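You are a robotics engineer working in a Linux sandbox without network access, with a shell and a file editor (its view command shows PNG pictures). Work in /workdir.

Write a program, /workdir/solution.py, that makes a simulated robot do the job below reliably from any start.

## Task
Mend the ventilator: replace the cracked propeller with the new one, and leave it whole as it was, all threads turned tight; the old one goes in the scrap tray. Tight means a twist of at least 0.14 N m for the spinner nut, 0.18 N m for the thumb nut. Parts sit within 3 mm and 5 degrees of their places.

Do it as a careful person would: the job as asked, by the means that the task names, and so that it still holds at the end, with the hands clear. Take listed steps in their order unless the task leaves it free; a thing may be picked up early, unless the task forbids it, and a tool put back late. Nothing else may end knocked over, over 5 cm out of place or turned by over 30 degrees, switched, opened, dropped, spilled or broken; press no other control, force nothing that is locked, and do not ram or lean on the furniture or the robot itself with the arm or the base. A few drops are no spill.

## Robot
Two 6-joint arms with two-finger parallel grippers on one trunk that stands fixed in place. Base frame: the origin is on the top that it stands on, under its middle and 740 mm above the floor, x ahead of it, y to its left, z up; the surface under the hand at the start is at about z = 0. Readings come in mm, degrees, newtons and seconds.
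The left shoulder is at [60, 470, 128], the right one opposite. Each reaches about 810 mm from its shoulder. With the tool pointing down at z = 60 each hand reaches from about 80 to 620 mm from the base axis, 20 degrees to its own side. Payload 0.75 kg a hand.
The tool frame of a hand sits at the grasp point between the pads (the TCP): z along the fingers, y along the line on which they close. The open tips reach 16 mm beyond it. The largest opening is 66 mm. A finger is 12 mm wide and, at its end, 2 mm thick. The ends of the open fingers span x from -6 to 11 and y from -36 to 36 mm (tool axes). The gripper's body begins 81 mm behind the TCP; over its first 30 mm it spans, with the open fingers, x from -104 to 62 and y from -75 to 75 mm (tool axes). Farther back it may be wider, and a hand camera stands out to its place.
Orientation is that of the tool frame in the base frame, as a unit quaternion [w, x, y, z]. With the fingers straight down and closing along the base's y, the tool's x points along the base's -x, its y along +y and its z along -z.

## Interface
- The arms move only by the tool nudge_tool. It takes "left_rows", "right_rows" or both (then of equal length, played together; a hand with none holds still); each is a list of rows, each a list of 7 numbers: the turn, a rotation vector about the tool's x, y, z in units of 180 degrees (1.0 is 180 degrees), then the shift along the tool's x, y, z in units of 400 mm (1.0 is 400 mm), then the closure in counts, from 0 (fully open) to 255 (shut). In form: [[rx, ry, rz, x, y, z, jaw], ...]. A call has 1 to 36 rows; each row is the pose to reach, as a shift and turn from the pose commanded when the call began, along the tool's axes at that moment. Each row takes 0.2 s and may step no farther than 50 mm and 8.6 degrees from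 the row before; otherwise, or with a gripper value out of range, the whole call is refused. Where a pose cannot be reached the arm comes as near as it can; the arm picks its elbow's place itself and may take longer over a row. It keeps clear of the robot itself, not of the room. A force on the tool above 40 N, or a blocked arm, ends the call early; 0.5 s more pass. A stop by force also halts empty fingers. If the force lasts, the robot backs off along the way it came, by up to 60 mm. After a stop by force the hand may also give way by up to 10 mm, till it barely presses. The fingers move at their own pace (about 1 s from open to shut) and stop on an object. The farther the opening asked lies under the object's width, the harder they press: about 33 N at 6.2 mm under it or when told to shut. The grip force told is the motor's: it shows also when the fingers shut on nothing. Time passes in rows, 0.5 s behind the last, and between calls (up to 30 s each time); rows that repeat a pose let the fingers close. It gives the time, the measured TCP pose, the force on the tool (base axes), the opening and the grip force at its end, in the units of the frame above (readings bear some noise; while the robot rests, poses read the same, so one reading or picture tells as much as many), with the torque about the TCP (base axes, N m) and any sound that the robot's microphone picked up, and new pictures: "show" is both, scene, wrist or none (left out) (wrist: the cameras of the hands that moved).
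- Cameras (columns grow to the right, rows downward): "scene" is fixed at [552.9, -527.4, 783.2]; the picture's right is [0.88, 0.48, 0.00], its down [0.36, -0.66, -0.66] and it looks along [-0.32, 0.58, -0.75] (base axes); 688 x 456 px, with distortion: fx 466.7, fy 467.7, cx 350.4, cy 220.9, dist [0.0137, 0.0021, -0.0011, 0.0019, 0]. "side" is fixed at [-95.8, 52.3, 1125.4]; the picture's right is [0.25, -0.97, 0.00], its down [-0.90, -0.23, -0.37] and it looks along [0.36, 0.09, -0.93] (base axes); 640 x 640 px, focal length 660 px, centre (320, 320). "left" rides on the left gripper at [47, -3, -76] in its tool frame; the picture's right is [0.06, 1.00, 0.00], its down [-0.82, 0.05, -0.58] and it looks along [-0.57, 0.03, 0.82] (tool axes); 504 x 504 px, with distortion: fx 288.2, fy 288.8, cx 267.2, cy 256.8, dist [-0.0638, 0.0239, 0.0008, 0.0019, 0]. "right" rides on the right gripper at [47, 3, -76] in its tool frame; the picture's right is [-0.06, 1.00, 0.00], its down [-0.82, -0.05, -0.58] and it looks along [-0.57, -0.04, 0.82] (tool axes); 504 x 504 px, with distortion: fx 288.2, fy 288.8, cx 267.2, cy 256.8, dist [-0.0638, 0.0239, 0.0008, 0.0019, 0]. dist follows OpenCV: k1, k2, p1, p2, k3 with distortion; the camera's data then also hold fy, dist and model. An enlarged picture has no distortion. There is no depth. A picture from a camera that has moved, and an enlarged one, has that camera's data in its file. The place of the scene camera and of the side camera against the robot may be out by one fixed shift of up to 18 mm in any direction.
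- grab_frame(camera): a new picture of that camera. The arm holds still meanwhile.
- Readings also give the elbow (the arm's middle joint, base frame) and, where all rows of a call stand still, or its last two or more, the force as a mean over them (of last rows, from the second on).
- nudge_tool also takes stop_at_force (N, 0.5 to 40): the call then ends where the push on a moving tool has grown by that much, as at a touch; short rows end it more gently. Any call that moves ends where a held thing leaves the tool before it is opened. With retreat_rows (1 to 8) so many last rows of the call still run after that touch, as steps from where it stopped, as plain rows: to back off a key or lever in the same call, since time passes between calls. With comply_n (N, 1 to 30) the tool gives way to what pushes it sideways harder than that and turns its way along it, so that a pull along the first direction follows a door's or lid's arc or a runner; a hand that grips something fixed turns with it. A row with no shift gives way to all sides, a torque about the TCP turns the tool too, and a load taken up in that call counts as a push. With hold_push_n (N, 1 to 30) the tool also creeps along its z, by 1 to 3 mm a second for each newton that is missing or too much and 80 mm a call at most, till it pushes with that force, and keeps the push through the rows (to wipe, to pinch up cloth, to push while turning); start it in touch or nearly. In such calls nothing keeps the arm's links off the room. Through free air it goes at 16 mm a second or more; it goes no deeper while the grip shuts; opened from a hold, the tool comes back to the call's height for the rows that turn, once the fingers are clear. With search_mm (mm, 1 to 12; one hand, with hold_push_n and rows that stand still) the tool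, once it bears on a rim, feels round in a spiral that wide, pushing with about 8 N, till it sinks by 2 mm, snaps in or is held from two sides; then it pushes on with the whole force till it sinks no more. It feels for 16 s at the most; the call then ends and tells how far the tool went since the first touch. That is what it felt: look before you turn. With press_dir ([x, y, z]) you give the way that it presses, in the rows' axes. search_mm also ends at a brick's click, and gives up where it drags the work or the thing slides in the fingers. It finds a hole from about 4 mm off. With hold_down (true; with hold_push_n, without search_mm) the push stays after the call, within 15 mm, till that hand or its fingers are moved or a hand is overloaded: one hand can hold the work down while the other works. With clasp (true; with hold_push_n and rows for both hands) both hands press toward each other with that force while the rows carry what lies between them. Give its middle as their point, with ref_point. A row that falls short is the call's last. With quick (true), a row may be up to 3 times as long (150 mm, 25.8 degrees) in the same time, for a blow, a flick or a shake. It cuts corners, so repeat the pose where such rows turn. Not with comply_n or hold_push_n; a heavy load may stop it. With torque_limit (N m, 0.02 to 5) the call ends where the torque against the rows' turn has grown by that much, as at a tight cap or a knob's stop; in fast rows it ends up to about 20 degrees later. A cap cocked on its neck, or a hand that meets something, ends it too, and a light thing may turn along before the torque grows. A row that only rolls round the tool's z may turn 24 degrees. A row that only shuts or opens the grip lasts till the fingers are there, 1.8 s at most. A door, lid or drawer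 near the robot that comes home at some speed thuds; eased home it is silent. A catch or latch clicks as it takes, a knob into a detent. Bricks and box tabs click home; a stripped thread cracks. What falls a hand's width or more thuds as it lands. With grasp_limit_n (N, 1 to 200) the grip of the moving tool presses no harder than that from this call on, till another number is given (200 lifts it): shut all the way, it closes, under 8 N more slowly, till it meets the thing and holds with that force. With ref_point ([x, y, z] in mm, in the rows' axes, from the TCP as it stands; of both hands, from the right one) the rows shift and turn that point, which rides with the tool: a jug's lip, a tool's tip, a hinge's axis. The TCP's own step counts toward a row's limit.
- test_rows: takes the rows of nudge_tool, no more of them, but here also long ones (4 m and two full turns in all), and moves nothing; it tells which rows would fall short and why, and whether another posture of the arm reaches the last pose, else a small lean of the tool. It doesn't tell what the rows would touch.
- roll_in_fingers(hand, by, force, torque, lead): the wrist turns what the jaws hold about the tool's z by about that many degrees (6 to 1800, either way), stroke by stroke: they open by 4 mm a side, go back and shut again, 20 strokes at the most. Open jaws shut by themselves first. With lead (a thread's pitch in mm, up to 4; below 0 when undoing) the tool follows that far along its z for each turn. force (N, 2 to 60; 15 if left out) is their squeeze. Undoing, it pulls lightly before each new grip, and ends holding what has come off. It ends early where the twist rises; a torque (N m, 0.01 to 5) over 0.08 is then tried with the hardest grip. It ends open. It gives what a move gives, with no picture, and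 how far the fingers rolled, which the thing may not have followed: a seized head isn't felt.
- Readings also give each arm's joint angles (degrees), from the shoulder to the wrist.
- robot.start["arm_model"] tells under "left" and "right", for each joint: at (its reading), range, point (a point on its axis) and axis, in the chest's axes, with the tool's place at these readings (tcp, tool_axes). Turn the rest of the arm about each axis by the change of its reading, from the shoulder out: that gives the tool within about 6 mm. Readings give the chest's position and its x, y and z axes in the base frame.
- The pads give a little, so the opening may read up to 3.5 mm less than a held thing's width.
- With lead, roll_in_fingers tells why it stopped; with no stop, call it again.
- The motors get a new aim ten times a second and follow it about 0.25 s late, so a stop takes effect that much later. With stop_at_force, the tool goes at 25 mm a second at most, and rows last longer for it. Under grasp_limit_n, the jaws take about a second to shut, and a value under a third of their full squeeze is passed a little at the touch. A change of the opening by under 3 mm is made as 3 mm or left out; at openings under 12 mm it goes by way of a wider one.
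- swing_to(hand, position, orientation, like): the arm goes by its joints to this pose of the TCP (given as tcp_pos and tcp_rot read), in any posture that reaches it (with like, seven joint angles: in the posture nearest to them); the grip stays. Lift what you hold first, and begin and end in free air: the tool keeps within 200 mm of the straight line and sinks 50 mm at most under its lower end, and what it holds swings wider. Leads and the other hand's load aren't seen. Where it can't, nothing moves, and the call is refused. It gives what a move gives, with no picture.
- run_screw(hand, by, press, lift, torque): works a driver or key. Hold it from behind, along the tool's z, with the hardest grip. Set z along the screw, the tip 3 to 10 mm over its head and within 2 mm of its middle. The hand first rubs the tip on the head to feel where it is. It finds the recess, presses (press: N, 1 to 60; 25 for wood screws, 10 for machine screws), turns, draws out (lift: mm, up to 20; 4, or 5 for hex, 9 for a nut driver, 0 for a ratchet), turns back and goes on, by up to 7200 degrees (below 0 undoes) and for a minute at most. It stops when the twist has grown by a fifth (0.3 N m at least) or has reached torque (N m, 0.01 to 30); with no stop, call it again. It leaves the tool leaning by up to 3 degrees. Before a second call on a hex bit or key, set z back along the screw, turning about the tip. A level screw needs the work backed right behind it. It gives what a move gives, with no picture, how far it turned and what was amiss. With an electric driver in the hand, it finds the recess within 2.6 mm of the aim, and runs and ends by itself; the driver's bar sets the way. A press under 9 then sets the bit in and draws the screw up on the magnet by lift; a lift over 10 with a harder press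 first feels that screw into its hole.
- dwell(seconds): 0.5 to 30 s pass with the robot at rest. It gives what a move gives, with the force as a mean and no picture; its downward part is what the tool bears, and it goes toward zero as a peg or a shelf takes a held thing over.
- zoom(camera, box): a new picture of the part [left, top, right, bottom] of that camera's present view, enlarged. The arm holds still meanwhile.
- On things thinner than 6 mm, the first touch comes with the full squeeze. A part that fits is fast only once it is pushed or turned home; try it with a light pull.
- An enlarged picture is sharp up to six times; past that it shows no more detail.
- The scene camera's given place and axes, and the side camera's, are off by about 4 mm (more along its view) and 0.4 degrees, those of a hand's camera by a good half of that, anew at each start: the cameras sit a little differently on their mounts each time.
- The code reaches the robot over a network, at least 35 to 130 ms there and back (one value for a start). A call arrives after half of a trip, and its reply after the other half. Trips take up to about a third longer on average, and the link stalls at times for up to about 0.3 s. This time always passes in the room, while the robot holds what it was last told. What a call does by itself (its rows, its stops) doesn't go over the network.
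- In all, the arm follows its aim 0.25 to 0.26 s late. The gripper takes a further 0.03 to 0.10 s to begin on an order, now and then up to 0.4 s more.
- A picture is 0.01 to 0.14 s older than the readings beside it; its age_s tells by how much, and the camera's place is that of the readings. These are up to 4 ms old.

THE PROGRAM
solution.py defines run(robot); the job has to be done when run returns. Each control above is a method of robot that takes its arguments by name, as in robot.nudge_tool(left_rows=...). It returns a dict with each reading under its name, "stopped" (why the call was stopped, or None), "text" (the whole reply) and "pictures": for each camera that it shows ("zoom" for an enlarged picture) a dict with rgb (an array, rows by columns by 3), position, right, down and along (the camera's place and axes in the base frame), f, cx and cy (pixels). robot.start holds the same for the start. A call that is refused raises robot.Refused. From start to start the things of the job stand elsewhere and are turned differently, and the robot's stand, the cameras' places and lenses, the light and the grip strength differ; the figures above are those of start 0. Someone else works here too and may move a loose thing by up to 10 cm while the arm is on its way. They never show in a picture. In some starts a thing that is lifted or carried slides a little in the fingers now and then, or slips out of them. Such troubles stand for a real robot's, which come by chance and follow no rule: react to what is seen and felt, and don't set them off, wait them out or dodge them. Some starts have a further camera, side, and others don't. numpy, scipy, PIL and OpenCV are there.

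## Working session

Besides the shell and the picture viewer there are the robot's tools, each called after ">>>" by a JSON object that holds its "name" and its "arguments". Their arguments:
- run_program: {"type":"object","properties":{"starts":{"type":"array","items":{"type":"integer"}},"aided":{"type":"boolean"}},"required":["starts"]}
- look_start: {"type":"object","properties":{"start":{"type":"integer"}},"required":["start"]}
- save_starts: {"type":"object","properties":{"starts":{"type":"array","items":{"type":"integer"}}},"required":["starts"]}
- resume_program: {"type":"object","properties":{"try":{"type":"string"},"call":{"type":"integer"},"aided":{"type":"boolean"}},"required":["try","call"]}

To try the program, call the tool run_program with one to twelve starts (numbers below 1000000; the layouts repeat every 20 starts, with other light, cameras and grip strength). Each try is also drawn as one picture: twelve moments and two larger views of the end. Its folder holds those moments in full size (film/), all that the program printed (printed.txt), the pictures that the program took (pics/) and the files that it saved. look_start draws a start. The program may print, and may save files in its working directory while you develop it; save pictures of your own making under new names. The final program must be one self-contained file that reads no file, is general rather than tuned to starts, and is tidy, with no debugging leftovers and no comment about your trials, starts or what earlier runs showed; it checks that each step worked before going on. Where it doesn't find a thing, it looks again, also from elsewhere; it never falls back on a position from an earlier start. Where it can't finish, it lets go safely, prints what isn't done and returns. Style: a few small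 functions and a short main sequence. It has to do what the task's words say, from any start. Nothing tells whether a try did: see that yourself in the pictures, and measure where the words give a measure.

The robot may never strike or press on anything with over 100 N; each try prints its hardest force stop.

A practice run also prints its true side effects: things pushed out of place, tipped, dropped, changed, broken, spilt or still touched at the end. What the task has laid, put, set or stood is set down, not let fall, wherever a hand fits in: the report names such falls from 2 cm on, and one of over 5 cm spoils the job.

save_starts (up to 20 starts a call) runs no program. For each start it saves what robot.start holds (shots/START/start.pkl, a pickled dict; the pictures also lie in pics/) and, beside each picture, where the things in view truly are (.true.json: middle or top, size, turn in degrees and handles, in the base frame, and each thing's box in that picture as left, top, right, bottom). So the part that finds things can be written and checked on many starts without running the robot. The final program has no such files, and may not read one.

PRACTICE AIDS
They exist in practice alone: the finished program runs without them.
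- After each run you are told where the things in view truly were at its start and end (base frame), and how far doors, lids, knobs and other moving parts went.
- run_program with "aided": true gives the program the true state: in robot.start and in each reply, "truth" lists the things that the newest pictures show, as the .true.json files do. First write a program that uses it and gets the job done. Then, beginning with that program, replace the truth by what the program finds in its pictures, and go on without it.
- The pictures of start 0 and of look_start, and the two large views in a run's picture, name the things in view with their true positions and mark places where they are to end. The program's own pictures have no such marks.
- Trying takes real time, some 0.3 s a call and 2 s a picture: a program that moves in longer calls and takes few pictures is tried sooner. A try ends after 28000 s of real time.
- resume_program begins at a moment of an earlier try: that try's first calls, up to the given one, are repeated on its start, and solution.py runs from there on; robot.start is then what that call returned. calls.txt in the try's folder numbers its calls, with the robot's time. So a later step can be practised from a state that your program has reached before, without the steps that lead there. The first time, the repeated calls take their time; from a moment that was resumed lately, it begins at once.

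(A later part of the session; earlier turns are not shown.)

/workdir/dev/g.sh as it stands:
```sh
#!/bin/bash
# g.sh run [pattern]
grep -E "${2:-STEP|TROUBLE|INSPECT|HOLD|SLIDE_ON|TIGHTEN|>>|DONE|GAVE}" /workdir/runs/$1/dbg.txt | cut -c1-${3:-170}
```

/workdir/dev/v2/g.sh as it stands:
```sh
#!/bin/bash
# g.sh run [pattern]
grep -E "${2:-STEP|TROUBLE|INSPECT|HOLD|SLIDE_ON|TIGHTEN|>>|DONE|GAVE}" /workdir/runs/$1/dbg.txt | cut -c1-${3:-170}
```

```bash
cd /workdir; dev/g.sh 048_start4 "find|TAKE|TURN|STATE|FETCH|TROUBLE|>>|close" 200
```

```text
   find #0 THUMB_NUT [120.57 227.18  -0.  ] rot [-0.    0.   73.92] moved [ 0.77  1.11 -0.  ] hits 79 0.81 truth [126.0, 229.0] foot 0.0 tilt 0 yaw 146.0
   find #1 THUMB_NUT [119.71 225.48   0.  ] rot [ 0.    0.   73.92] moved [-0.86 -1.69  0.  ] hits 67 0.70 truth [126.0, 229.0] foot 0.0 tilt 0 yaw 146.0
   find #2 THUMB_NUT [119.95 225.99  -0.  ] rot [ 0.   -0.   73.92] moved [ 0.24  0.51 -0.  ] hits 86 0.93 truth [126.0, 229.0] foot 0.0 tilt 0 yaw 146.0
  TAKE thumb nut [-94.32 178.74  11.  ] top [-0. -0.  1.] tool z [ 0.  0. -1.] y [-0.02 -1.    0.  ]
  l close thumb nut w 25.2 g 33.2 held [ 0.22  0.04 22.94]
FETCHED 0 631.2 [-0.09  0.15 22.65] [-0.  0. -1.]
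STATE dropped 0 (array([-140.,  299.,   13.]), 90, 77.0) t 641.1
   find #5 THUMB_NUT [ 87.58 342.86  13.35] rot [-119.99   14.45  119.99] moved [-15.16  90.36  13.35] hits 69 1.00 truth [81.0, 348.0] foot -6.0 tilt 90 yaw 77.0
   find #6 THUMB_NUT [ 86.91 342.8   13.35] rot [-119.65   15.05  119.65] moved [-0.67 -0.06 13.35] hits 57 0.90 truth [81.0, 348.0] foot -6.0 tilt 90 yaw 77.0
   find #7 THUMB_NUT [ 86.86 342.76  13.35] rot [-119.79   14.8   119.79] moved [-0.05 -0.03  0.  ] hits 54 0.95 truth [81.0, 348.0] foot -6.0 tilt 90 yaw 77.0
  TAKE thumb nut [-140.25  297.36   13.35] top [-0.97  0.24 -0.  ] tool z [ 0.06  0.25 -0.97] y [ 0.97 -0.24  0.  ]
   >> left hand out of reach, approached as far as the arm can: row 5 (row 5: the arm would meet the robot's body; short by 6.0 mm and 0.0 degrees)
   >> left hand out of reach, approached as far as the arm can: row 1 (row 1: the arm would meet the robot's body; short by 3.0 mm and 1.0 degrees)
   >> left hand out of reach, approached as far as the arm can: row 2 (row 2: the arm would meet the robot's body; short by 5.0 mm and 2.0 degrees)
   >> left hand out of reach, approached as far as the arm can: row 1 (row 1: the arm would meet the robot's body; short by 16.0 mm and 4.0 degrees)
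  l close thumb nut w 19.5 g 32.9 held [ 2.53 10.37 21.19]
  TURN_OVER tilt 12 top [-0.97  0.25 -0.01]
   find #9 THUMB_NUT [202.99 244.12  13.35] rot [ 121.81   11.14 -121.81] moved [-6.34 -3.11  0.61] hits 64 1.00 truth [199.0, 245.0] foot -6.0 tilt 90 yaw 101.0
   find #10 THUMB_NUT [202.59 242.88  13.35] rot [ 121.97   10.83 -121.97] moved [-0.4  -1.24 13.35] hits 61 1.00 truth [199.0, 245.0] foot -6.0 tilt 90 yaw 101.0
   find #11 THUMB_NUT [201.98 242.82  13.35] rot [ 120.14   14.17 -120.14] moved [-0.61 -0.06  0.  ] hits 41 0.68 truth [199.0, 245.0] foot -6.0 tilt 90 yaw 101.0
  TAKE thumb nut [-23.26 194.31  13.35] top [-0.97 -0.23 -0.  ] tool z [ 0.49  0.12 -0.87] y [ 0.23 -0.97  0.  ]
  l close thumb nut w 26.5 g 32.6 held [ 7.92 -0.63 18.31]
  TURN_OVER tilt 31 top [-0.97 -0.24 -0.  ]
   find #13 THUMB_NUT [206.11 251.49  -0.  ] rot [-0.   -0.   12.46] moved [ 3.33  2.78 -2.19] hits 86 0.89 truth [212.0, 255.0] foot 0.0 tilt 0 yaw -114.0
   find #14 THUMB_NUT [205.34 249.83  -0.  ] rot [-0.    0.   12.46] moved [-0.77 -1.66 -0.  ] hits 65 0.68 truth [212.0, 255.0] foot 0.0 tilt 0 yaw -114.0
   find #15 THUMB_NUT [205.84 250.08  -0.  ] rot [ 0.    0.   12.46] moved [ 0.5   0.25 -0.  ] hits 82 0.92 truth [212.0, 255.0] foot 0.0 tilt 0 yaw -114.0
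  TAKE thumb nut [ -8.88 204.4   11.  ] top [ 0. -0.  1.] tool z [ 0.  0. -1.] y [-0.02 -1.    0.  ]
  l close thumb nut w 25.5 g 33.2 held [ 0.17 -0.53 21.38]
FETCHED 1 772.4 [-0.23  0.01 21.62] [-0.01 -0.   -1.  ]
STATE dropped 1 (array([-67., 133.,  13.]), 90, -22.0) t 782.6
   find #18 THUMB_NUT [135.32 185.87  13.35] rot [ 18.28  88.65 -18.28] moved [-78.49 -17.41  13.35] hits 70 0.76 truth [154.0, 182.0] foot -6.0 tilt 90 yaw -22.0
   find #19 THUMB_NUT [143.14 169.61  13.35] rot [-51.18  79.05  51.18] moved [  7.83 -16.25  13.35] hits 92 0.99 truth [154.0, 182.0] foot -6.0 tilt 90 yaw -22.0
   find #20 THUMB_NUT [143.09 169.7   13.35] rot [-51.8   78.77  51.8 ] moved [-0.06  0.09  0.  ] hits 66 1.00 truth [154.0, 182.0] foot -6.0 tilt 90 yaw -22.0
   find #21 THUMB_NUT [143.82 169.49  13.35] rot [-53.93  77.79  53.93] moved [ 0.73 -0.21 -0.  ] hits 50 0.79 truth [154.0, 182.0] foot -6.0 tilt 90 yaw -22.0
  TAKE thumb nut [-65.74 133.05  13.35] top [0.35 0.94 0.  ] tool z [-0.05 -0.25 -0.97] y [-0.98  0.18  0.  ]
  l close thumb nut w 26.8 g 33.2 held [10.32  1.75 13.77]
  TURN_OVER tilt 15 top [ 0.34  0.94 -0.  ]
   find #23 THUMB_NUT [212.79 251.07  13.35] rot [ 118.66   16.77 -118.66] moved [-1.24  1.45  0.39] hits 64 1.00 truth [209.0, 252.0] foot -6.0 tilt 90 yaw 106.0
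   find #24 THUMB_NUT [213.24 250.13  13.35] rot [ 119.47   15.36 -119.47] moved [ 0.45 -0.94 13.35] hits 61 1.00 truth [209.0, 252.0] foot -6.0 tilt 90 yaw 106.0
   find #25 THUMB_NUT [213.3  248.11  13.35] rot [ 121.72   11.29 -121.72] moved [ 0.06 -2.02  0.  ] hits 39 0.65 truth [209.0, 252.0] foot -6.0 tilt 90 yaw 106.0
  TAKE thumb nut [-12.15 200.34  13.35] top [-0.98 -0.18 -0.  ] tool z [ 0.49  0.09 -0.87] y [ 0.18 -0.98  0.  ]
  l close thumb nut w 26.5 g 33.3 held [ 7.99  0.15 17.42]
  TURN_OVER tilt 30 top [-0.98 -0.19  0.  ]
   find #27 THUMB_NUT [206.69 248.39  -0.  ] rot [-0.   -0.   12.45] moved [ 3.37 -0.56 -2.42] hits 88 0.87 truth [213.0, 252.0] foot 0.0 tilt 0 yaw -112.0
   find #28 THUMB_NUT [206.66 247.22  -0.  ] rot [-0.    0.   12.45] moved [-0.02 -1.17 -0.  ] hits 66 0.71 truth [213.0, 252.0] foot 0.0 tilt 0 yaw -112.0
   find #29 THUMB_NUT [206.53 247.27  -0.  ] rot [ 0.   -0.   12.45] moved [-0.14  0.05 -0.  ] hits 88 0.98 truth [213.0, 252.0] foot 0.0 tilt 0 yaw -112.0
  TAKE thumb nut [ -8.14 201.59  11.  ] top [-0. -0.  1.] tool z [ 0.  0. -1.] y [-0.02 -1.    0.  ]
  l close thumb nut w 25.2 g 32.4 held [ 0.36 -0.28 21.23]
FETCHED 2 933.9 [ 0.04  0.03 21.31] [-0.01 -0.   -1.  ]
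STATE dropped 2 (array([-101.,  313.,   12.]), 43, 141.0) t 944.0
   find #32 THUMB_NUT NONE truth [120.0, 362.0] foot -7.0 tilt 45 yaw 142.0
   find #33 THUMB_NUT NONE truth [120.0, 362.0] foot -7.0 tilt 45 yaw 142.0
   find #34 THUMB_NUT NONE truth [120.0, 362.0] foot -7.0 tilt 46 yaw 143.0
   find #35 THUMB_NUT NONE truth [120.0, 362.0] foot -7.0 tilt 47 yaw 143.0
   find #36 THUMB_NUT NONE truth [120.0, 362.0] foot -8.0 tilt 48 yaw 143.0
TROUBLE the thumb nut is nowhere to be seen
STATE trouble (array([-101.,  313.,   12.]), 48, 143.0) t 972.5
   find #40 THUMB_NUT NONE truth [120.0, 362.0] foot -8.0 tilt 48 yaw 143.0
   find #41 THUMB_NUT [108.77 355.14   5.18] rot [-13.2  44.7  31.1] moved [ 82.35 101.92   5.18] hits 22 1.00 truth [120.0, 362.0] foot -8.0 tilt 48 yaw 143.0
   find #42 THUMB_NUT [117.98 352.08   5.18] rot [-43.57  30.87 102.65] moved [ 9.21 -3.06  5.18] hits 92 0.95 truth [120.0, 362.0] foot -8.0 tilt 48 yaw 143.0
   find #43 THUMB_NUT [117.66 352.23   5.18] rot [-43.16  31.17 101.68] moved [-0.32  0.15 -0.  ] hits 71 0.74 truth [120.0, 362.0] foot -8.0 tilt 48 yaw 143.0
  TAKE thumb nut [-101.54  312.38   12.82] top [-0.23  0.68  0.69] tool z [-0.08  0.25 -0.97] y [0.95 0.31 0.  ]
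  l close thumb nut w 26.2 g 32.3 held [-9.52  0.36 15.48]
  TURN_OVER tilt 15 top [-0.23  0.68  0.7 ]
   find #45 THUMB_NUT [207.8  248.13   5.18] rot [  63.7    10.15 -150.07] moved [-0.37 -1.5   0.01] hits 99 0.92 truth [207.0, 249.0] foot -7.0 tilt 50 yaw -137.0
   find #46 THUMB_NUT [211.42 247.39  13.35] rot [ 119.39   15.49 -119.39] moved [ 3.62 -0.74 13.35] hits 61 0.98 truth [207.0, 249.0] foot -7.0 tilt 50 yaw -137.0
   find #47 THUMB_NUT [207.64 246.46   5.18] rot [  64.42    9.15 -151.77] moved [-3.78 -0.93 -8.17] hits 86 0.90 truth [207.0, 249.0] foot -7.0 tilt 50 yaw -137.0
  TAKE thumb nut [-14.57 198.47  12.82] top [-0.69 -0.2   0.69] tool z [ 0.48  0.14 -0.87] y [ 0.28 -0.96  0.  ]
TROUBLE the fingers closed to 13.0 mm, not on the thumb nut
STATE trouble (array([  3., 202.,  13.]), 90, -160.0) t 1075.5
   find #51 THUMB_NUT [222.13 237.51  13.35] rot [-82.88  59.35  82.88] moved [14.49 -8.95  8.17] hits 67 0.68 truth [225.0, 251.0] foot 0.0 tilt 90 yaw -160.0
   find #52 THUMB_NUT [220.81 236.27  13.35] rot [-80.49  61.28  80.49] moved [-1.32 -1.24 13.35] hits 57 0.89 truth [225.0, 251.0] foot 0.0 tilt 90 yaw -160.0
   find #53 THUMB_NUT [222.11 236.44  13.35] rot [-83.16  59.12  83.16] moved [ 1.3   0.16 -0.  ] hits 49 0.82 truth [225.0, 251.0] foot 0.0 tilt 90 yaw -160.0
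   find #54 THUMB_NUT [221.26 235.85  13.35] rot [-82.51  59.65  82.51] moved [-0.85 -0.58  0.  ] hits 58 1.00 truth [225.0, 251.0] foot 0.0 tilt 90 yaw -160.0
  TAKE thumb nut [  3.16 200.83  13.35] top [-0.31  0.95  0.  ] tool z [ 0.  0. -1.] y [-0.95 -0.31  0.  ]
  l close thumb nut w 26.2 g 32.8 held [10.54 -0.3  10.45]
  TURN_OVER tilt 0 top [-0.32  0.95  0.  ]
   find #56 THUMB_NUT [210.68 250.19  13.35] rot [ 121.33   12.01 -121.33] moved [-1.89  0.16 -0.25] hits 64 1.00 truth [206.0, 251.0] foot 0.0 tilt 90 yaw -79.0
   find #57 THUMB_NUT [210.49 248.85  13.35] rot [ 121.82   11.1  -121.82] moved [-0.19 -1.34 13.35] hits 61 1.00 truth [206.0, 251.0] foot 0.0 tilt 90 yaw -79.0
   find #58 THUMB_NUT [195.92 258.91  13.35] rot [ 63.28  72.92 -63.28] moved [-14.56  10.06  -0.  ] hits 42 0.72 truth [206.0, 251.0] foot 0.0 tilt 90 yaw -79.0
   find #59 THUMB_NUT [210.26 248.98  13.35] rot [ 122.19   10.41 -122.19] moved [14.34 -9.93 -0.  ] hits 61 1.00 truth [206.0, 251.0] foot 0.0 tilt 90 yaw -79.0
   find #60 THUMB_NUT [196.41 258.99  13.35] rot [ 63.21  72.96 -63.21] moved [-13.86  10.02   0.  ] hits 43 0.74 truth [206.0, 251.0] foot 0.0 tilt 90 yaw -79.0
   find #61 THUMB_NUT [210.33 248.66  13.35] rot [ 122.92    9.02 -122.92] moved [ 13.93 -10.34   0.  ] hits 62 1.00 truth [206.0, 251.0] foot 0.0 tilt 90 yaw -79.0
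   find #62 THUMB_NUT [210.19 249.2   13.35] rot [ 119.84   14.7  -119.84] moved [-0.15  0.54 -0.  ] hits 40 0.67 truth [206.0, 251.0] foot 0.0 tilt 90 yaw -79.0
  TAKE thumb nut [-15.14 200.74  13.35] top [-0.97 -0.24 -0.  ] tool z [ 0.49  0.12 -0.87] y [ 0.24 -0.97  0.  ]
  l close thumb nut w 26.5 g 32.7 held [ 9.48 -0.69 16.8 ]
  TURN_OVER tilt 30 top [-0.97 -0.24  0.  ]
   find #64 THUMB_NUT [206.56 251.01  -0.  ] rot [-0.  -0.  11.7] moved [ 3.59  2.24 -2.4 ] hits 80 0.82 truth [212.0, 255.0] foot 0.0 tilt 0 yaw 102.0
   find #65 THUMB_NUT [206.11 249.68  -0.  ] rot [-0.   0.  11.7] moved [-0.44 -1.34 -0.  ] hits 67 0.70 truth [212.0, 255.0] foot 0.0 tilt 0 yaw 102.0
   find #66 THUMB_NUT [206.01 249.78  -0.  ] rot [ 0.  -0.  11.7] moved [-0.1  0.1 -0. ] hits 86 0.96 truth [212.0, 255.0] foot 0.0 tilt 0 yaw 102.0
  TAKE thumb nut [ -8.7 204.1  11. ] top [-0. -0.  1.] tool z [ 0.  0. -1.] y [-0.02 -1.    0.  ]
  l close thumb nut w 25.5 g 33.1 held [-0.04 -0.43 21.31]
FETCHED 3 1259.0 [-0.54 -0.07 21.53] [-0.01 -0.01 -1.  ]
STATE dropped 3 (array([ 11., 255.,  10.]), 180, -49.0) t 1268.6
   find #69 THUMB_NUT [227.16 299.76  20.  ] rot [   0. -180.    0.] moved [31.76 30.14 20.  ] hits 81 0.84 truth [232.0, 304.0] foot 0.0 tilt 180 yaw -49.0
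   find #70 THUMB_NUT [226.65 298.77  20.  ] rot [-180.   -0.   -0.] moved [-0.51 -1.   20.  ] hits 76 0.79 truth [232.0, 304.0] foot 0.0 tilt 180 yaw -49.0
   find #71 THUMB_NUT [226.44 298.6   20.  ] rot [   0. -180.    0.] moved [-0.21 -0.16  0.  ] hits 75 0.81 truth [232.0, 304.0] foot 0.0 tilt 180 yaw -49.0
  TAKE thumb nut [ 10.83 253.28   9.  ] top [-0. -0. -1.] tool z [ 0.  0. -1.] y [-0.02 -1.    0.  ]
   >> stopped in row 7 (left hand): the force on the tool passed its limit at 48 N (the readings are from after the stop); the commanded pose is now the measured one
TROUBLE the left arm was stopped in row 7 (left hand): the force on the tool passed its limit at 48 N (the readings are from after the stop); the commanded pose is now the measured one
STATE trouble (array([ 11., 255.,  10.]), 180, -49.0) t 1292.7
   find #75 THUMB_NUT [226.01 330.03  20.  ] rot [180.   0.   0.] moved [-0.43 31.43 -0.  ] hits 90 0.93 truth [231.0, 334.0] foot 0.0 tilt 180 yaw -39.0
   find #76 THUMB_NUT [226.1  329.73  20.  ] rot [   0. -180.   -0.] moved [ 0.09 -0.3  20.  ] hits 77 0.83 truth [231.0, 334.0] foot 0.0 tilt 180 yaw -39.0
   find #77 THUMB_NUT [225.81 329.84  20.  ] rot [-180.   -0.    0.] moved [-0.28  0.1   0.  ] hits 73 0.78 truth [231.0, 334.0] foot 0.0 tilt 180 yaw -39.0
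  TAKE thumb nut [  9.63 284.5    9.  ] top [-0.  0. -1.] tool z [ 0.  0. -1.] y [ 1.   -0.02  0.  ]
  l close thumb nut w 26.2 g 32.8 held [-0.25 -0.04 -1.23]
  TURN_OVER tilt 1 top [ 0.01 -0.   -1.  ]
   find #79 THUMB_NUT [205.71 252.32  20.  ] rot [ 140.41 -112.62    0.  ] moved [ 0.67  1.03 -0.57] hits 89 0.88
   find #80 THUMB_NUT [205.53 251.35  20.  ] rot [112.62 140.41   0.  ] moved [-0.17 -0.97 20.  ] hits 72 0.75
   find #81 THUMB_NUT [205.8  250.78  20.  ] rot [ 140.41 -112.62   -0.  ] moved [ 0.27 -0.57  0.  ] hits 98 1.00
  TAKE thumb nut [ -8.93 205.09   9.  ] top [-0.  0. -1.] tool z [ 0.49  0.09 -0.87] y [ 0.19 -0.98  0.  ]
  l close thumb nut w 26.2 g 32.7 held [ 5.65 -0.22  0.69]
  TURN_OVER tilt 29 top [-0.01  0.   -1.  ]
   find #83 THUMB_NUT [193.68 248.26  13.35] rot [-13.4   89.27  13.4 ] moved [-0.89  0.42 -4.39] hits 61 0.94 truth [209.0, 255.0] foot -6.0 tilt 90 yaw -78.0
   find #84 THUMB_NUT [192.39 248.71  13.35] rot [-7.84 89.75  7.84] moved [-1.29  0.46 13.35] hits 44 0.72 truth [209.0, 255.0] foot -6.0 tilt 90 yaw -78.0
   find #85 THUMB_NUT [192.51 248.55  13.35] rot [-9.62 89.63  9.62] moved [ 0.12 -0.16  0.  ] hits 61 1.00 truth [209.0, 255.0] foot -6.0 tilt 90 yaw -78.0
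   find #86 THUMB_NUT [192.55 248.59  13.35] rot [-9.4  89.64  9.4 ] moved [ 0.04  0.03 -0.  ] hits 61 1.00 truth [209.0, 255.0] foot -6.0 tilt 90 yaw -78.0
   find #87 THUMB_NUT [192.15 248.75  13.35] rot [-8.97 89.67  8.97] moved [-0.4   0.16 -0.  ] hits 54 0.93 truth [209.0, 255.0] foot -6.0 tilt 90 yaw -78.0
   find #88 THUMB_NUT [192.32 248.7   13.35] rot [-8.72 89.69  8.72] moved [ 0.17 -0.05  0.  ] hits 61 1.00 truth [209.0, 255.0] foot -6.0 tilt 90 yaw -78.0
  TAKE thumb nut [-11.62 205.08  13.35] top [0.98 0.19 0.  ] tool z [ 0.  0. -1.] y [ 0.36 -0.93  0.  ]
  l close thumb nut w 26.5 g 33.0 held [-11.08  -1.96   9.49]
  TURN_OVER tilt 0 top [0.98 0.19 0.  ]
   find #90 THUMB_NUT [215.48 255.32  13.35] rot [ 115.14   22.54 -115.14] moved [-0.33  2.69  0.97] hits 64 1.00 truth [212.0, 255.0] foot -6.0 tilt 90 yaw 114.0
   find #91 THUMB_NUT [215.22 254.58  13.35] rot [ 114.81   23.06 -114.81] moved [-0.26 -0.74 13.35] hits 62 1.00 truth [212.0, 255.0] foot -6.0 tilt 90 yaw 114.0
   find #92 THUMB_NUT [214.64 254.98  13.35] rot [ 112.7    26.27 -112.7 ] moved [-0.58  0.4   0.  ] hits 39 0.65 truth [212.0, 255.0] foot -6.0 tilt 90 yaw 114.0
  TAKE thumb nut [ -9.94 204.41  13.35] top [-0.9  -0.44 -0.  ] tool z [ 0.45  0.22 -0.87] y [ 0.44 -0.9   0.  ]
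  l close thumb nut w 26.5 g 32.8 held [ 9.97 -0.52 15.01]
  TURN_OVER tilt 29 top [-0.89 -0.45  0.01]
   find #94 THUMB_NUT [203.77 251.55  -0.  ] rot [-0.   -0.   11.25] moved [ 1.06  1.81 -1.66] hits 84 0.86 truth [210.0, 255.0] foot 0.0 tilt 0 yaw -43.0
   find #95 THUMB_NUT [203.48 250.06   0.  ] rot [ 0.    0.   11.25] moved [-0.28 -1.5   0.  ] hits 64 0.69 truth [210.0, 255.0] foot 0.0 tilt 0 yaw -43.0
   find #96 THUMB_NUT [203.27 250.15  -0.  ] rot [ 0.   -0.   11.25] moved [-0.22  0.1  -0.  ] hits 83 0.86 truth [210.0, 255.0] foot 0.0 tilt 0 yaw -43.0
  TAKE thumb nut [-11.45 204.42  11.  ] top [-0. -0.  1.] tool z [ 0.  0. -1.] y [-0.02 -1.    0.  ]
  l close thumb nut w 25.2 g 33.2 held [ 0.33  0.43 20.28]
FETCHED 4 1537.1 [-0.49  0.1  20.56] [-0.    0.01 -1.  ]
STATE dropped 4 (array([-76., 261.,  13.]), 90, 42.0) t 1547.0
   find #99 THUMB_NUT NONE truth [145.0, 310.0] foot -4.0 tilt 90 yaw 42.0
   find #100 THUMB_NUT [146.39 299.31  13.35] rot [-96.18  46.91  96.18] moved [34.93 81.42 13.35] hits 57 0.89 truth [145.0, 310.0] foot -4.0 tilt 90 yaw 42.0
   find #101 THUMB_NUT [146.86 299.99  13.35] rot [-98.66  44.24  98.66] moved [ 0.47  0.68 13.35] hits 48 0.80 truth [145.0, 310.0] foot -4.0 tilt 90 yaw 42.0
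   find #102 THUMB_NUT [146.28 299.75  13.35] rot [-98.26  44.67  98.26] moved [-0.58 -0.24  0.  ] hits 60 1.00 truth [145.0, 310.0] foot -4.0 tilt 90 yaw 42.0
  TAKE thumb nut [-76.72 261.12  13.35] top [-0.66  0.75  0.  ] tool z [ 0.  0. -1.] y [0.75 0.66 0.  ]
  l close thumb nut w 26.2 g 32.8 held [-10.96  -0.1    9.87]
  TURN_OVER tilt 0 top [-0.66  0.75  0.  ]
   find #104 THUMB_NUT [217.5  254.51  13.35] rot [ 120.01   14.4  -120.01] moved [ 1.37  2.14 -0.18] hits 64 0.98 truth [213.0, 255.0] foot -4.0 tilt 90 yaw 102.0
   find #105 THUMB_NUT [217.41 252.86  13.35] rot [ 121.3    12.08 -121.3 ] moved [-0.09 -1.65 13.35] hits 62 1.00 truth [213.0, 255.0] foot -4.0 tilt 90 yaw 102.0
   find #106 THUMB_NUT [217.37 251.44  13.35] rot [ 124.05    6.8  -124.05] moved [-0.05 -1.42  0.  ] hits 38 0.63 truth [213.0, 255.0] foot -4.0 tilt 90 yaw 102.0
  TAKE thumb nut [ -8.29 204.56  13.35] top [-0.99 -0.11 -0.  ] tool z [ 0.5   0.05 -0.87] y [ 0.11 -0.99  0.  ]
  l close thumb nut w 26.5 g 33.3 held [ 9.49 -0.07 14.59]
  TURN_OVER tilt 29 top [-0.99 -0.11  0.01]
   find #108 THUMB_NUT [207.09 250.27  -0.  ] rot [-0. -0. 12.] moved [ 4.39  0.53 -2.37] hits 80 0.82 truth [213.0, 254.0] foot 0.0 tilt 0 yaw -4.0
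   find #109 THUMB_NUT [206.49 248.85  -0.  ] rot [ 0. -0. 12.] moved [-0.6  -1.42 -0.  ] hits 66 0.71 truth [213.0, 254.0] foot 0.0 tilt 0 yaw -4.0
   find #110 THUMB_NUT [206.52 248.99  -0.  ] rot [-0. -0. 12.] moved [ 0.03  0.14 -0.  ] hits 71 0.78 truth [213.0, 254.0] foot 0.0 tilt 0 yaw -4.0
  TAKE thumb nut [ -8.17 203.32  11.  ] top [-0.  0.  1.] tool z [ 0.  0. -1.] y [-0.02 -1.    0.  ]
  l close thumb nut w 25.2 g 32.8 held [-0.15  0.12 20.57]
FETCHED 5 1678.0 [-0.43  0.08 20.78] [-0. -0. -1.]
STATE dropped 5 (array([-52., 204.,  12.]), 46, 166.0) t 1688.9
   find #113 THUMB_NUT [159.15 243.71   5.18] rot [-22.11  42.31  52.09] moved [-7.87 21.44  5.18] hits 104 1.00 truth [169.0, 253.0] foot -7.0 tilt 46 yaw 166.0
   find #114 THUMB_NUT [159.28 242.6    5.18] rot [-24.28  41.54  57.2 ] moved [ 0.13 -1.11  5.18] hits 100 1.00 truth [169.0, 253.0] foot -7.0 tilt 46 yaw 166.0
   find #115 THUMB_NUT [158.61 242.73   5.18] rot [-23.31  41.89  54.92] moved [-0.67  0.13  0.  ] hits 58 1.00 truth [169.0, 253.0] foot -7.0 tilt 46 yaw 166.0
   find #116 THUMB_NUT [158.64 242.7    5.18] rot [-23.01  42.    54.2 ] moved [ 0.03 -0.03 -0.  ] hits 59 0.98 truth [169.0, 253.0] foot -7.0 tilt 46 yaw 166.0
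  TAKE thumb nut [-51.79 202.89  12.82] top [0.39 0.61 0.69] tool z [ 0.  0. -1.] y [-0.92  0.38  0.  ]
  l close thumb nut w 25.2 g 32.8 held [ 7.69  1.89 17.51]
  TURN_OVER tilt 0 top [0.38 0.61 0.7 ]
   find #118 THUMB_NUT [220.25 259.04   5.18] rot [  62.49   11.78 -147.22] moved [6.55 7.19 2.7 ] hits 106 1.00 truth [219.0, 260.0] foot -7.0 tilt 46 yaw -56.0
   find #119 THUMB_NUT [219.81 257.75   5.18] rot [  63.96    9.79 -150.68] moved [-0.43 -1.3   5.18] hits 98 1.00 truth [219.0, 260.0] foot -7.0 tilt 46 yaw -56.0
   find #120 THUMB_NUT [219.6  257.34   5.18] rot [  63.41   10.54 -149.39] moved [-0.21 -0.41 -0.  ] hits 96 1.00 truth [219.0, 260.0] foot -7.0 tilt 46 yaw -56.0
  TAKE thumb nut [ -2.69 209.21  12.82] top [-0.68 -0.23  0.69] tool z [ 0.47  0.16 -0.87] y [ 0.32 -0.95  0.  ]
  l close thumb nut w 25.2 g 33.0 held [ 2.75  0.13 20.76]
  TURN_OVER tilt 29 top [-0.68 -0.24  0.7 ]
   find #122 THUMB_NUT [207.54 250.56  -0.  ] rot [-0.   -0.   10.78] moved [1.3  0.93 0.29] hits 84 0.83 truth [214.0, 254.0] foot 0.0 tilt 0 yaw 120.0
   find #123 THUMB_NUT [207.34 249.11   0.  ] rot [-0.    0.   10.78] moved [-0.19 -1.44  0.  ] hits 63 0.68 truth [214.0, 254.0] foot 0.0 tilt 0 yaw 120.0
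   find #124 THUMB_NUT [207.46 249.3   -0.  ] rot [ 0.   -0.   10.78] moved [ 0.12  0.19 -0.  ] hits 78 0.84 truth [214.0, 254.0] foot 0.0 tilt 0 yaw 120.0
  TAKE thumb nut [ -7.24 203.64  11.  ] top [-0. -0.  1.] tool z [ 0.  0. -1.] y [-0.02 -1.    0.  ]
  l close thumb nut w 26.0 g 32.8 held [-0.23 -0.41 20.55]
  l close thumb nut w 25.2 g 33.1 held [ 0.52  0.08 21.67]
  l close thumb nut w 25.2 g 33.1 held [-0.83  0.04 22.39]
  l close thumb nut w 25.8 g 32.9 held [ 0.02  0.16 23.  ]
  l close thumb nut w 25.5 g 33.2 held [-0.18  0.07 21.03]
  l close thumb nut w 25.5 g 33.5 held [-0.18  0.18 21.35]
  l close thumb nut w 25.5 g 33.2 held [-0.6   0.1  22.24]
   >> stopped in row 32 (left hand): the torque grew by the amount asked; the commanded pose is now the measured one
  l close thumb nut w 26.2 g 32.7 held [-0.53  0.02 22.67]
```

```bash
cd /workdir; grep -n -A32 "find #69" runs/048_start4/dbg.txt | cut -c1-220; sed -n '/^5[0-9][0-9]/p' runs/048_start4/calls.txt | head -3
```

```text
340:   find #69 THUMB_NUT [227.16 299.76  20.  ] rot [   0. -180.    0.] moved [31.76 30.14 20.  ] hits 81 0.84 truth [232.0, 304.0] foot 0.0 tilt 180 yaw -49.0
341-  l move t=1283.7 c734 to [227.16 299.76 160.  ] miss [-2.03  1.59 -5.07] rot [-0.29  1.08  0.22] F [-0.2 -0.5 -0.3] w 65.5 
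342-  l move t=1285.7 c735 to [227.16 299.76  91.  ] miss [-5.27 -4.25 -0.65] rot [-0.48  0.77 -1.07] F [ 1.  -1.4  0.4] w 65.5 
343-   find #70 THUMB_NUT [226.65 298.77  20.  ] rot [-180.   -0.   -0.] moved [-0.51 -1.   20.  ] hits 76 0.79 truth [232.0, 304.0] foot 0.0 tilt 180 yaw -49.0
344-  l move t=1288.5 c737 to [226.65 298.77  49.  ] miss [-3.93 -6.61  0.79] rot [-0.42  0.61 -0.82] F [ 1.8 -2.3  0.2] w 65.5 
345-   find #71 THUMB_NUT [226.44 298.6   20.  ] rot [   0. -180.    0.] moved [-0.21 -0.16  0.  ] hits 75 0.81 truth [232.0, 304.0] foot 0.0 tilt 180 yaw -49.0
346-  TAKE thumb nut [ 10.83 253.28   9.  ] top [-0. -0. -1.] tool z [ 0.  0. -1.] y [-0.02 -1.    0.  ]
347-   >> stopped in row 7 (left hand): the force on the tool passed its limit at 48 N (the readings are from after the stop); the commanded pose is now the measured one
348-TROUBLE the left arm was stopped in row 7 (left hand): the force on the tool passed its limit at 48 N (the readings are from after the stop); the commanded pose is now the measured one
349-CHECKPOINT 7_740t call 740
350-STATE trouble (array([ 11., 255.,  10.]), 180, -49.0) t 1292.7
351-  l move t=1296.9 c744 to [225.12 312.7   69.28] miss [  3.18  23.47 -12.67] rot [ 5.84  0.55 -0.5 ] F [ 2.7 -1.6 -0.8] w 45.5 
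352-  l move t=1300.3 c746 to [228.15 336.   160.  ] miss [ 8.72 13.84 -5.91] rot [ 4.65 -1.04  0.34] F [ 0.8 -0.2 -0.5] w 66.0 
353-  l move t=1307.1 c748 to [103.99  47.52 160.  ] miss [ 14.13   2.58 -16.7 ] rot [ 3.25 -3.53  0.12] F [ 0.2 -1.2  0.6] w 66.0 
354-  l move t=1308.8 c749 to [103.99  47.52 146.  ] miss [ 11.91   2.96 -14.9 ] rot [ 2.56 -3.08 -0.5 ] F [-0.5  1.4 -1.5] w 66.0 
355-   fit #73 THUMB_NUT NONE truth [231.0, 334.0] foot 0.0 tilt 180 yaw -39.0
356-   fit #73 THUMB_NUT NONE truth [231.0, 334.0] foot 0.0 tilt 180 yaw -39.0
357-   fit #73 THUMB_NUT NONE truth [231.0, 334.0] foot 0.0 tilt 180 yaw -39.0
358-  l move t=1310.6 c751 to [103.99  47.52 171.  ] miss [ 11.76   0.79 -11.33] rot [ 1.89 -3.01 -0.18] F [ 1.3  1.  -0.7] w 66.0 
359-   fit #74 THUMB_NUT NONE truth [231.0, 334.0] foot 0.0 tilt 180 yaw -39.0
360-   fit #74 THUMB_NUT NONE truth [231.0, 334.0] foot 0.0 tilt 180 yaw -39.0
361-   fit #74 THUMB_NUT NONE truth [231.0, 334.0] foot 0.0 tilt 180 yaw -39.0
362-  INSPECT thumb nut None
363-  l move t=1315.3 c754 to [205.54 320.12 200.  ] miss [4.96 8.59 0.04] rot [ 1.33 -1.66 -0.08] F [-2.7  0.8 -1.5] w 66.0 
364-   find #75 THUMB_NUT [226.01 330.03  20.  ] rot [180.   0.   0.] moved [-0.43 31.43 -0.  ] hits 90 0.93 truth [231.0, 334.0] foot 0.0 tilt 180 yaw -39.0
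365-  l move t=1320.6 c756 to [226.01 330.03 160.  ] miss [ 3.06  5.71 -3.21] rot [ 2.2  -0.29 -0.23] F [ 1.8 -0.9  0.1] w 66.0 
366-  l move t=1322.6 c757 to [226.01 330.03  91.  ] miss [ 2.16  4.3  -1.44] rot [ 1.04 -0.42 -0.88] F [-1.6  1.5 -2.5] w 66.0 
367-   find #76 THUMB_NUT [226.1  329.73  20.  ] rot [   0. -180.   -0.] moved [ 0.09 -0.3  20.  ] hits 77 0.83 truth [231.0, 334.0] foot 0.0 tilt 180 yaw -39.0
368-  l move t=1325.5 c759 to [226.1  329.73  49.  ] miss [ 1.12  1.12 -0.07] rot [ 0.5  -0.41 -0.41] F [ 1.9 -0.4 -1.1] w 66.0 
369-   find #77 THUMB_NUT [225.81 329.84  20.  ] rot [-180.   -0.    0.] moved [-0.28  0.1   0.  ] hits 73 0.78 truth [231.0, 334.0] foot 0.0 tilt 180 yaw -39.0
370-  TAKE thumb nut [  9.63 284.5    9.  ] top [-0.  0. -1.] tool z [ 0.  0. -1.] y [ 1.   -0.02  0.  ]
371-  l move t=1330.0 c762 to [225.81 329.84  19.  ] miss [ 0.93 -0.14 -0.17] rot [ 0.21 -0.08 -0.24] F [-0.4  0.8 -1.7] w 41.0 
372-  l trim c764 miss [ 0.04  0.31 -0.24]
500 873.8 s grab_frame
501 875.7 s nudge_tool
502 878.1 s nudge_tool
```

```bash
cd /workdir; cat dev/e23.py; ls runs | tail -5; cut -c1-400 runs/047*/dbg.txt | head -60; grep -n -B3 -A6 "out of reach" runs/048_start4/dbg.txt | cut -c1-200 | head -60
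```

```text
def run(robot):
    robot=Counted(robot)
    try:
        first,job=restore(robot); h=job.left; nut=job.thumb
        def sh(r,tag):
            print(tag,'q',h.q,'aim',h.aim,'p',h.pose.p); extra(r)
        _hook(Hand,'read',after=lambda h,r,*a:sh(r,'READ') if 'reach' in r['text'] else None)
        try: nut.fetch()
        except Exception as e: print('TROUBLE',e)
        r=h.read(robot.nudge_tool(left_rows=[[0,0,0,0,0,0,0]])); sh(r,'still')
        r=h.read(robot.nudge_tool(left_rows=[[0,0,0,0,0,-0.05,0]])); sh(r,'up20')
        r=h.read(robot.nudge_tool(left_rows=[[0,0,0,0,0,-0.05,0]])); sh(r,'up20')
        other(robot,'scene','x'); snap(h,'y')
    finally: save()
044_start4
045_start4
046_start4
047_start4
048_start4
  l move t=966.5 c551 to [122.24 229.69 160.  ] miss [-0.13  0.71 -0.51] rot [ 0.12 -0.07  0.16] F [-1.1 -1.  -1. ] w 66.0 
  l move t=969.3 c552 to [113.58 259.15 200.  ] miss [ 0.21 -0.27  0.4 ] rot [-0.15 -0.17 -0.22] F [ 0.1 -1.7  0.5] w 66.0 
   find #0 THUMB_NUT [123.25 289.03   5.18] rot [  46.63   28.46 -109.85] moved [ 2.28 58.96  5.18] hits 103 1.00 truth [125.0, 285.0] foot -7.0 tilt 46 yaw -11.0
  l move t=974.6 c555 to [123.25 289.03 160.  ] miss [ 0.43 -0.6   1.77] rot [-0.58 -0.08 -0.1 ] F [-0.2  0.1 -1.4] w 66.0 
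  l move t=976.6 c556 to [123.25 289.03  91.  ] miss [-0.16 -0.76  0.29] rot [-0.13 -0.04  0.07] F [-0.7  2.7 -0.6] w 66.0 
   find #1 THUMB_NUT [122.8  288.35   5.18] rot [  47.24   27.95 -111.29] moved [-0.45 -0.69  5.18] hits 93 1.00 truth [125.0, 285.0] foot -7.0 tilt 46 yaw -11.0
  l move t=979.6 c558 to [123.08 288.27 160.  ] miss [ 0.49 -0.66 -0.4 ] rot [0.07 0.04 0.1 ] F [ 0.3 -2.3 -0.2] w 66.0 
  l move t=983.6 c559 to [118.99 281.41 160.  ] miss [-0.06 -0.02 -0.31] rot [ 0.12  0.02 -0.09] F [-0.4 -0.9  0.2] w 66.0 
  l move t=986.0 c560 to [118.99 281.41  52.82] miss [0.07 0.4  0.83] rot [-0.09 -0.12  0.03] F [ 0.2  3.  -2.5] w 66.0 
   find #2 THUMB_NUT [122.79 288.61   5.18] rot [  47.53   27.71 -111.98] moved [-0.    0.26  0.  ] hits 58 0.97 truth [125.0, 285.0] foot -7.0 tilt 46 yaw -11.0
  l move t=990.3 c563 to [118.89 281.72  22.82] miss [-0.12  1.07 -0.69] rot [ 0.07 -0.03  0.24] F [-0.6  3.8 -1.3] w 41.0 
  l trim c564 miss [ 0.14  0.53 -0.51]
  l close thumb nut w 25.5 g 33.0 held [ 7.8  -0.23 17.21]
  l move t=994.6 c566 to [119.15 281.75  52.41] miss [-0.5   0.33 -0.05] rot [ 0.08  0.16 -0.08] F [-0.9 -0.4 -2.1] w 25.5 
  HOLD #3 thumb nut moved [0.49 0.   1.56] tilt 46.0 at [122.74 288.96  36.69] truth [124.0, 285.0] foot 23.0 tilt 46
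  l move t=997.3 c568 to [118.65 282.08 160.  ] miss [ 0.8   0.45 -1.23] rot [ 0.21  0.05 -0.1 ] F [ 1.5  0.  -0.8] w 25.5 
  l roll 121 t=999.1 q6 -161.5 a-q -0.52 Mz -0.02 p [118.95 282.35 158.94] F [ 0.5 -0.8 -0.6] w 25.5 
  l move t=1001.3 c570 to [205.29 250.42 160.  ] miss [-1.25 -1.   -0.6 ] rot [-0.03 -0.05 -0.05] F [-1.9  2.  -4.2] w 25.5 
  l move t=1003.6 c571 to [205.29 250.42  45.85] miss [-0.33 -0.55 -0.19] rot [ 0.16  0.17 -0.02] F [-0.9  0.3 -0.9] w 25.5 
  l move t=1006.0 c572 to [205.29 250.42  17.85] miss [ 0.52 -1.59  3.82] rot [-0.22 -0.19  0.25] F [-1.3  0.7 18.5] w 25.5 PRESS
  l move t=1009.8 c575 to [206.13 248.44  56.95] miss [ 0.66 -1.05 -0.23] rot [-0.01 -0.08  0.22] F [ 0.8  1.3 -2. ] w 40.5 
  l move t=1013.4 c577 to [206.55 247.21 160.  ] miss [ 0.63  0.05 -0.74] rot [-0.08  0.12 -0.25] F [ 0.9 -2.1  1.4] w 66.0 
  l move t=1017.4 c579 to [194.81 268.   200.  ] miss [-0.7   1.73  0.64] rot [-0.27  0.04  0.22] F [-0.5  0.3 -1. ] w 66.0 
   find #4 THUMB_NUT [212.34 245.07   5.18] rot [-54.67  20.99 128.79] moved [ 0.89  2.03 -0.86] hits 111 1.00 truth [213.0, 254.0] foot -7.0 tilt 46 yaw -118.0
  l move t=1023.1 c582 to [212.34 245.07 160.  ] miss [-0.33 -0.03  0.38] rot [-0.05  0.08  0.1 ] F [ 0.1 -0.1  0.3] w 66.0 
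  l move t=1025.1 c583 to [212.34 245.07  91.  ] miss [-0.18 -0.51  0.65] rot [-0.05 -0.15 -0.07] F [-0.7  3.1 -0.3] w 66.0 
   find #5 THUMB_NUT [212.07 243.69   5.18] rot [-53.7   21.98 126.5 ] moved [-0.27 -1.38  5.18] hits 99 1.00 truth [213.0, 254.0] foot -7.0 tilt 46 yaw -118.0
  l move t=1028.2 c585 to [212.16 244.56 160.  ] miss [ 0.22 -2.04  1.15] rot [-0.09 -0.07 -0.07] F [ 2.  -3.8  2.2] w 66.0 
  l move t=1031.4 c586 to [195.38 265.91 160.  ] miss [-0.19  0.08  0.64] rot [-0.05 -0.2  -0.11] F [ 1.6 -1.4  0.2] w 66.0 
  l move t=1033.8 c587 to [195.38 265.91  47.46] miss [ 0.9   0.98 -0.45] rot [ 0.37 -0.11 -0.17] F [ 0.2 -1.6 -0.9] w 66.0 
   find #6 THUMB_NUT [211.47 244.04   5.18] rot [-54.07  21.61 127.37] moved [-0.6   0.34 -0.  ] hits 96 1.00 truth [213.0, 254.0] foot -7.0 tilt 46 yaw -118.0
  l move t=1038.0 c590 to [202.98 253.66  21.48] miss [ 0.46  0.24 -0.14] rot [ 0.01 -0.18 -0.02] F [ 0.   1.3 -0.3] w 41.0 
  l trim c590 miss [ 0.49  0.24 -0.13]
  l close thumb nut w 26.0 g 32.8 held [ 3.4  -0.9  20.19]
  l move t=1041.1 c592 to [202.85 253.42  51.23] miss [-0.15 -0.89 -0.4 ] rot [-0.03  0.16 -0.05] F [ 0.8  1.2 -2.5] w 26.0 
  HOLD #7 thumb nut moved [-0.45 -0.25 -0.21] tilt 45.9 at [210.82 242.88  34.55] truth [212.0, 252.0] foot 22.0 tilt 47
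  l roll -159 t=1043.6 q6 6.3 a-q -0.18 Mz -0.04 p [202.86 252.44  50.99] F [ 2.1 -3.5 -0.6] w 26.0 
  l move t=1045.6 c595 to [202.77 253.29  60.  ] miss [-1.95  0.12 -0.72] rot [ 0.02  0.42 -0.13] F [-0.3 -1.  -0.5] w 26.0 
  l move t=1047.2 c596 to [202.77 253.29  45.74] miss [-0.97  0.8  -0.54] rot [0.06 0.21 0.  ] F [ 0.4 -1.4  0.2] w 26.0 
  l move t=1049.6 c597 to [202.77 253.29  17.74] miss [ 1.05 -0.36  2.01] rot [-0.23 -0.4  -0.37] F [-3.1  2.7 13.7] w 26.0 PRESS
  l move t=1053.3 c600 to [204.11 252.94  54.84] miss [-1.45  0.59 -0.67] rot [-0.12  0.34 -0.22] F [-0.1  1.5 -1.8] w 41.0 
  l move t=1056.8 c602 to [202.74 253.45 160.  ] miss [-0.66  1.92  0.72] rot [-0.14 -0.1   0.23] F [0.9 0.7 0.2] w 66.0 
  l move t=1059.0 c603 to [188.83 274.86 200.  ] miss [ 0.3  -0.29  1.13] rot [ 0.2  -0.39  0.27] F [-0.9  1.9 -3.3] w 66.0 
   find #8 THUMB_NUT [206.65 251.11  -0.  ] rot [  0.    -0.   -68.96] moved [1.29 1.29 0.55] hits 84 0.83 truth [212.0, 255.0] foot 0.0 tilt 0 yaw 45.0
  l move t=1064.6 c606 to [206.65 251.11 160.  ] miss [-0.25 -0.32 -0.19] rot [-0.14  0.03 -0.  ] F [ 0.2  1.2 -0.1] w 66.0 
  l move t=1066.6 c607 to [206.65 251.11  91.  ] miss [ 0.35 -0.32  0.07] rot [-0.01 -0.09 -0.1 ] F [ 0.8  0.7 -0.6] w 66.0 
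   find #9 THUMB_NUT [216.05 253.91  13.35] rot [ 116.43   20.48 -116.43] moved [ 9.4   2.8  13.35] hits 45 0.73 truth [212.0, 255.0] foot 0.0 tilt 0 yaw 45.0
  l move t=1069.6 c609 to [207.   250.79 160.  ] miss [ 0.47 -0.76 -2.14] rot [0.16 0.05 0.18] F [ 0.  -1.3 -1.7] w 66.0 
  l move t=1072.4 c610 to [205.71 250.16 160.  ] miss [ 0.51  0.3  -1.59] rot [0.37 0.09 0.19] F [ 0.3  0.9 -2.7] w 66.0 
  l move t=1074.8 c611 to [205.71 250.16  53.35] miss [-0.33 -0.26  2.09] rot [-0.06 -0.11 -0.01] F [-1.   0.2 -0.1] w 66.0 
   find #10 THUMB_NUT [206.   250.08  -0.  ] rot [-0.   -0.   15.55] moved [-10.05  -3.83 -13.35] hits 85 0.92 truth [212.0, 255.0] foot 0.0 tilt 0 yaw 45.0
  l move t=1078.5 c613 to [205.38 249.9  160.  ] miss [ 1.09 -1.96 -1.37] rot [ 0.09 -0.07 -0.09] F [ 2.6 -2.5  0.7] w 66.0 
  l move t=1081.2 c614 to [206.   250.08 160.  ] miss [ 0.35 -0.16  0.29] rot [-0.05 -0.24  0.1 ] F [ 2.7 -3.7  2.8] w 66.0 
  l move t=1083.6 c615 to [206.   250.08  51.  ] miss [ 0.2  -0.7  -0.19] rot [-0.06  0.07  0.21] F [-0.5  0.  -1.7] w 66.0 
   find #11 THUMB_NUT [205.94 249.64   0.  ] rot [-0.   -0.   15.55] moved [-0.07 -0.44  0.  ] hits 76 0.83 truth [212.0, 255.0] foot 0.0 tilt 0 yaw 45.0
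  l move t=1088.0 c618 to [205.94 249.64  21.  ] miss [-0.4   1.23 -0.29] rot [ 0.2  -0.02 -0.2 ] F [-2.4  3.8 -2.5] w 41.0 
  l trim c619 miss [ 0.47 -0.32  0.1 ]
  l close thumb nut w 25.5 g 33.5 held [-0.6  -0.36 21.18]
  l move t=1092.3 c621 to [206.48 249.35  51.19] miss [ 0.43 -0.86  0.47] rot [ 0.1  -0.03 -0.05] F [ 3.  -3.  -0.5] w 25.5 
  HOLD #12 thumb nut moved [-0.51 -0.62  0.04] tilt 0.1 at [205.86 248.2   30.51] truth [212.0, 253.0] foot 31.0 tilt 0
29-  l move t=664.8 c379 to [ 73.69 335.49  51.99] miss [-0.96 -2.19  1.48] rot [-0.04 -0.08  0.11] F [2.2 0.  1.9] w 65.8 
30-   find #7 THUMB_NUT [ 86.86 342.76  13.35] rot [-119.79   14.8   119.79] moved [-0.05 -0.03  0.  ] hits 54 0.95 truth [81.0, 348.0] foot -6.0 tilt 90 yaw 77.0
31-  TAKE thumb nut [-140.25  297.36   13.35] top [-0.97  0.24 -0.  ] tool z [ 0.06  0.25 -0.97] y [ 0.97 -0.24  0.  ]
32:   >> left hand out of reach, approached as far as the arm can: row 5 (row 5: the arm would meet the robot's body; short by 6.0 mm and 0.0 degrees)
33-  l move t=668.5 c382 to [ 75.56 342.93  23.01] miss [-0.75 -6.51 11.31] rot [-0.43 -0.1  -0.02] F [-1.3 -2.3  5.2] w 40.8 
34:   >> left hand out of reach, approached as far as the arm can: row 1 (row 1: the arm would meet the robot's body; short by 3.0 mm and 1.0 degrees)
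35-  l move t=669.2 c383 to [ 75.56 342.93  23.01] miss [-0.67 -6.4  11.04] rot [-0.34 -0.11 -0.02] F [-1.3 -2.1  6.6] w 40.8 
36:   >> left hand out of reach, approached as far as the arm can: row 2 (row 2: the arm would meet the robot's body; short by 5.0 mm and 2.0 degrees)
37-  l move t=670.2 c384 to [ 75.56 342.93  23.01] miss [-0.58 -6.3  10.96] rot [-0.32 -0.12 -0.02] F [-2.3 -2.2  5.3] w 40.8 
38:   >> left hand out of reach, approached as far as the arm can: row 1 (row 1: the arm would meet the robot's body; short by 16.0 mm and 4.0 degrees)
39-  l trim c390 miss [-0.53 -5.66 10.51]
40-  l close thumb nut w 19.5 g 32.9 held [ 2.53 10.37 21.19]
41-  l move t=680.0 c392 to [ 74.96 337.71  63.24] miss [ -0.38 -11.09   4.66] rot [-3.05  0.02 -0.56] F [-1.2 -0.2  1.5] w 19.5 
42-  HOLD #8 thumb nut moved [-0.11 -0.05  0.18] tilt 89.3 at [ 86.41 330.43  47.94] truth [81.0, 336.0] foot 29.0 tilt 90
43-  TURN_OVER tilt 12 top [-0.97  0.25 -0.01]
44-  l move t=682.5 c394 to [ 74.58 326.61 160.  ] miss [ 0.09 -2.22  0.61] rot [-1.86 -0.29 -0.31] F [ 1.1  2.4 -0.4] w 19.5 
```

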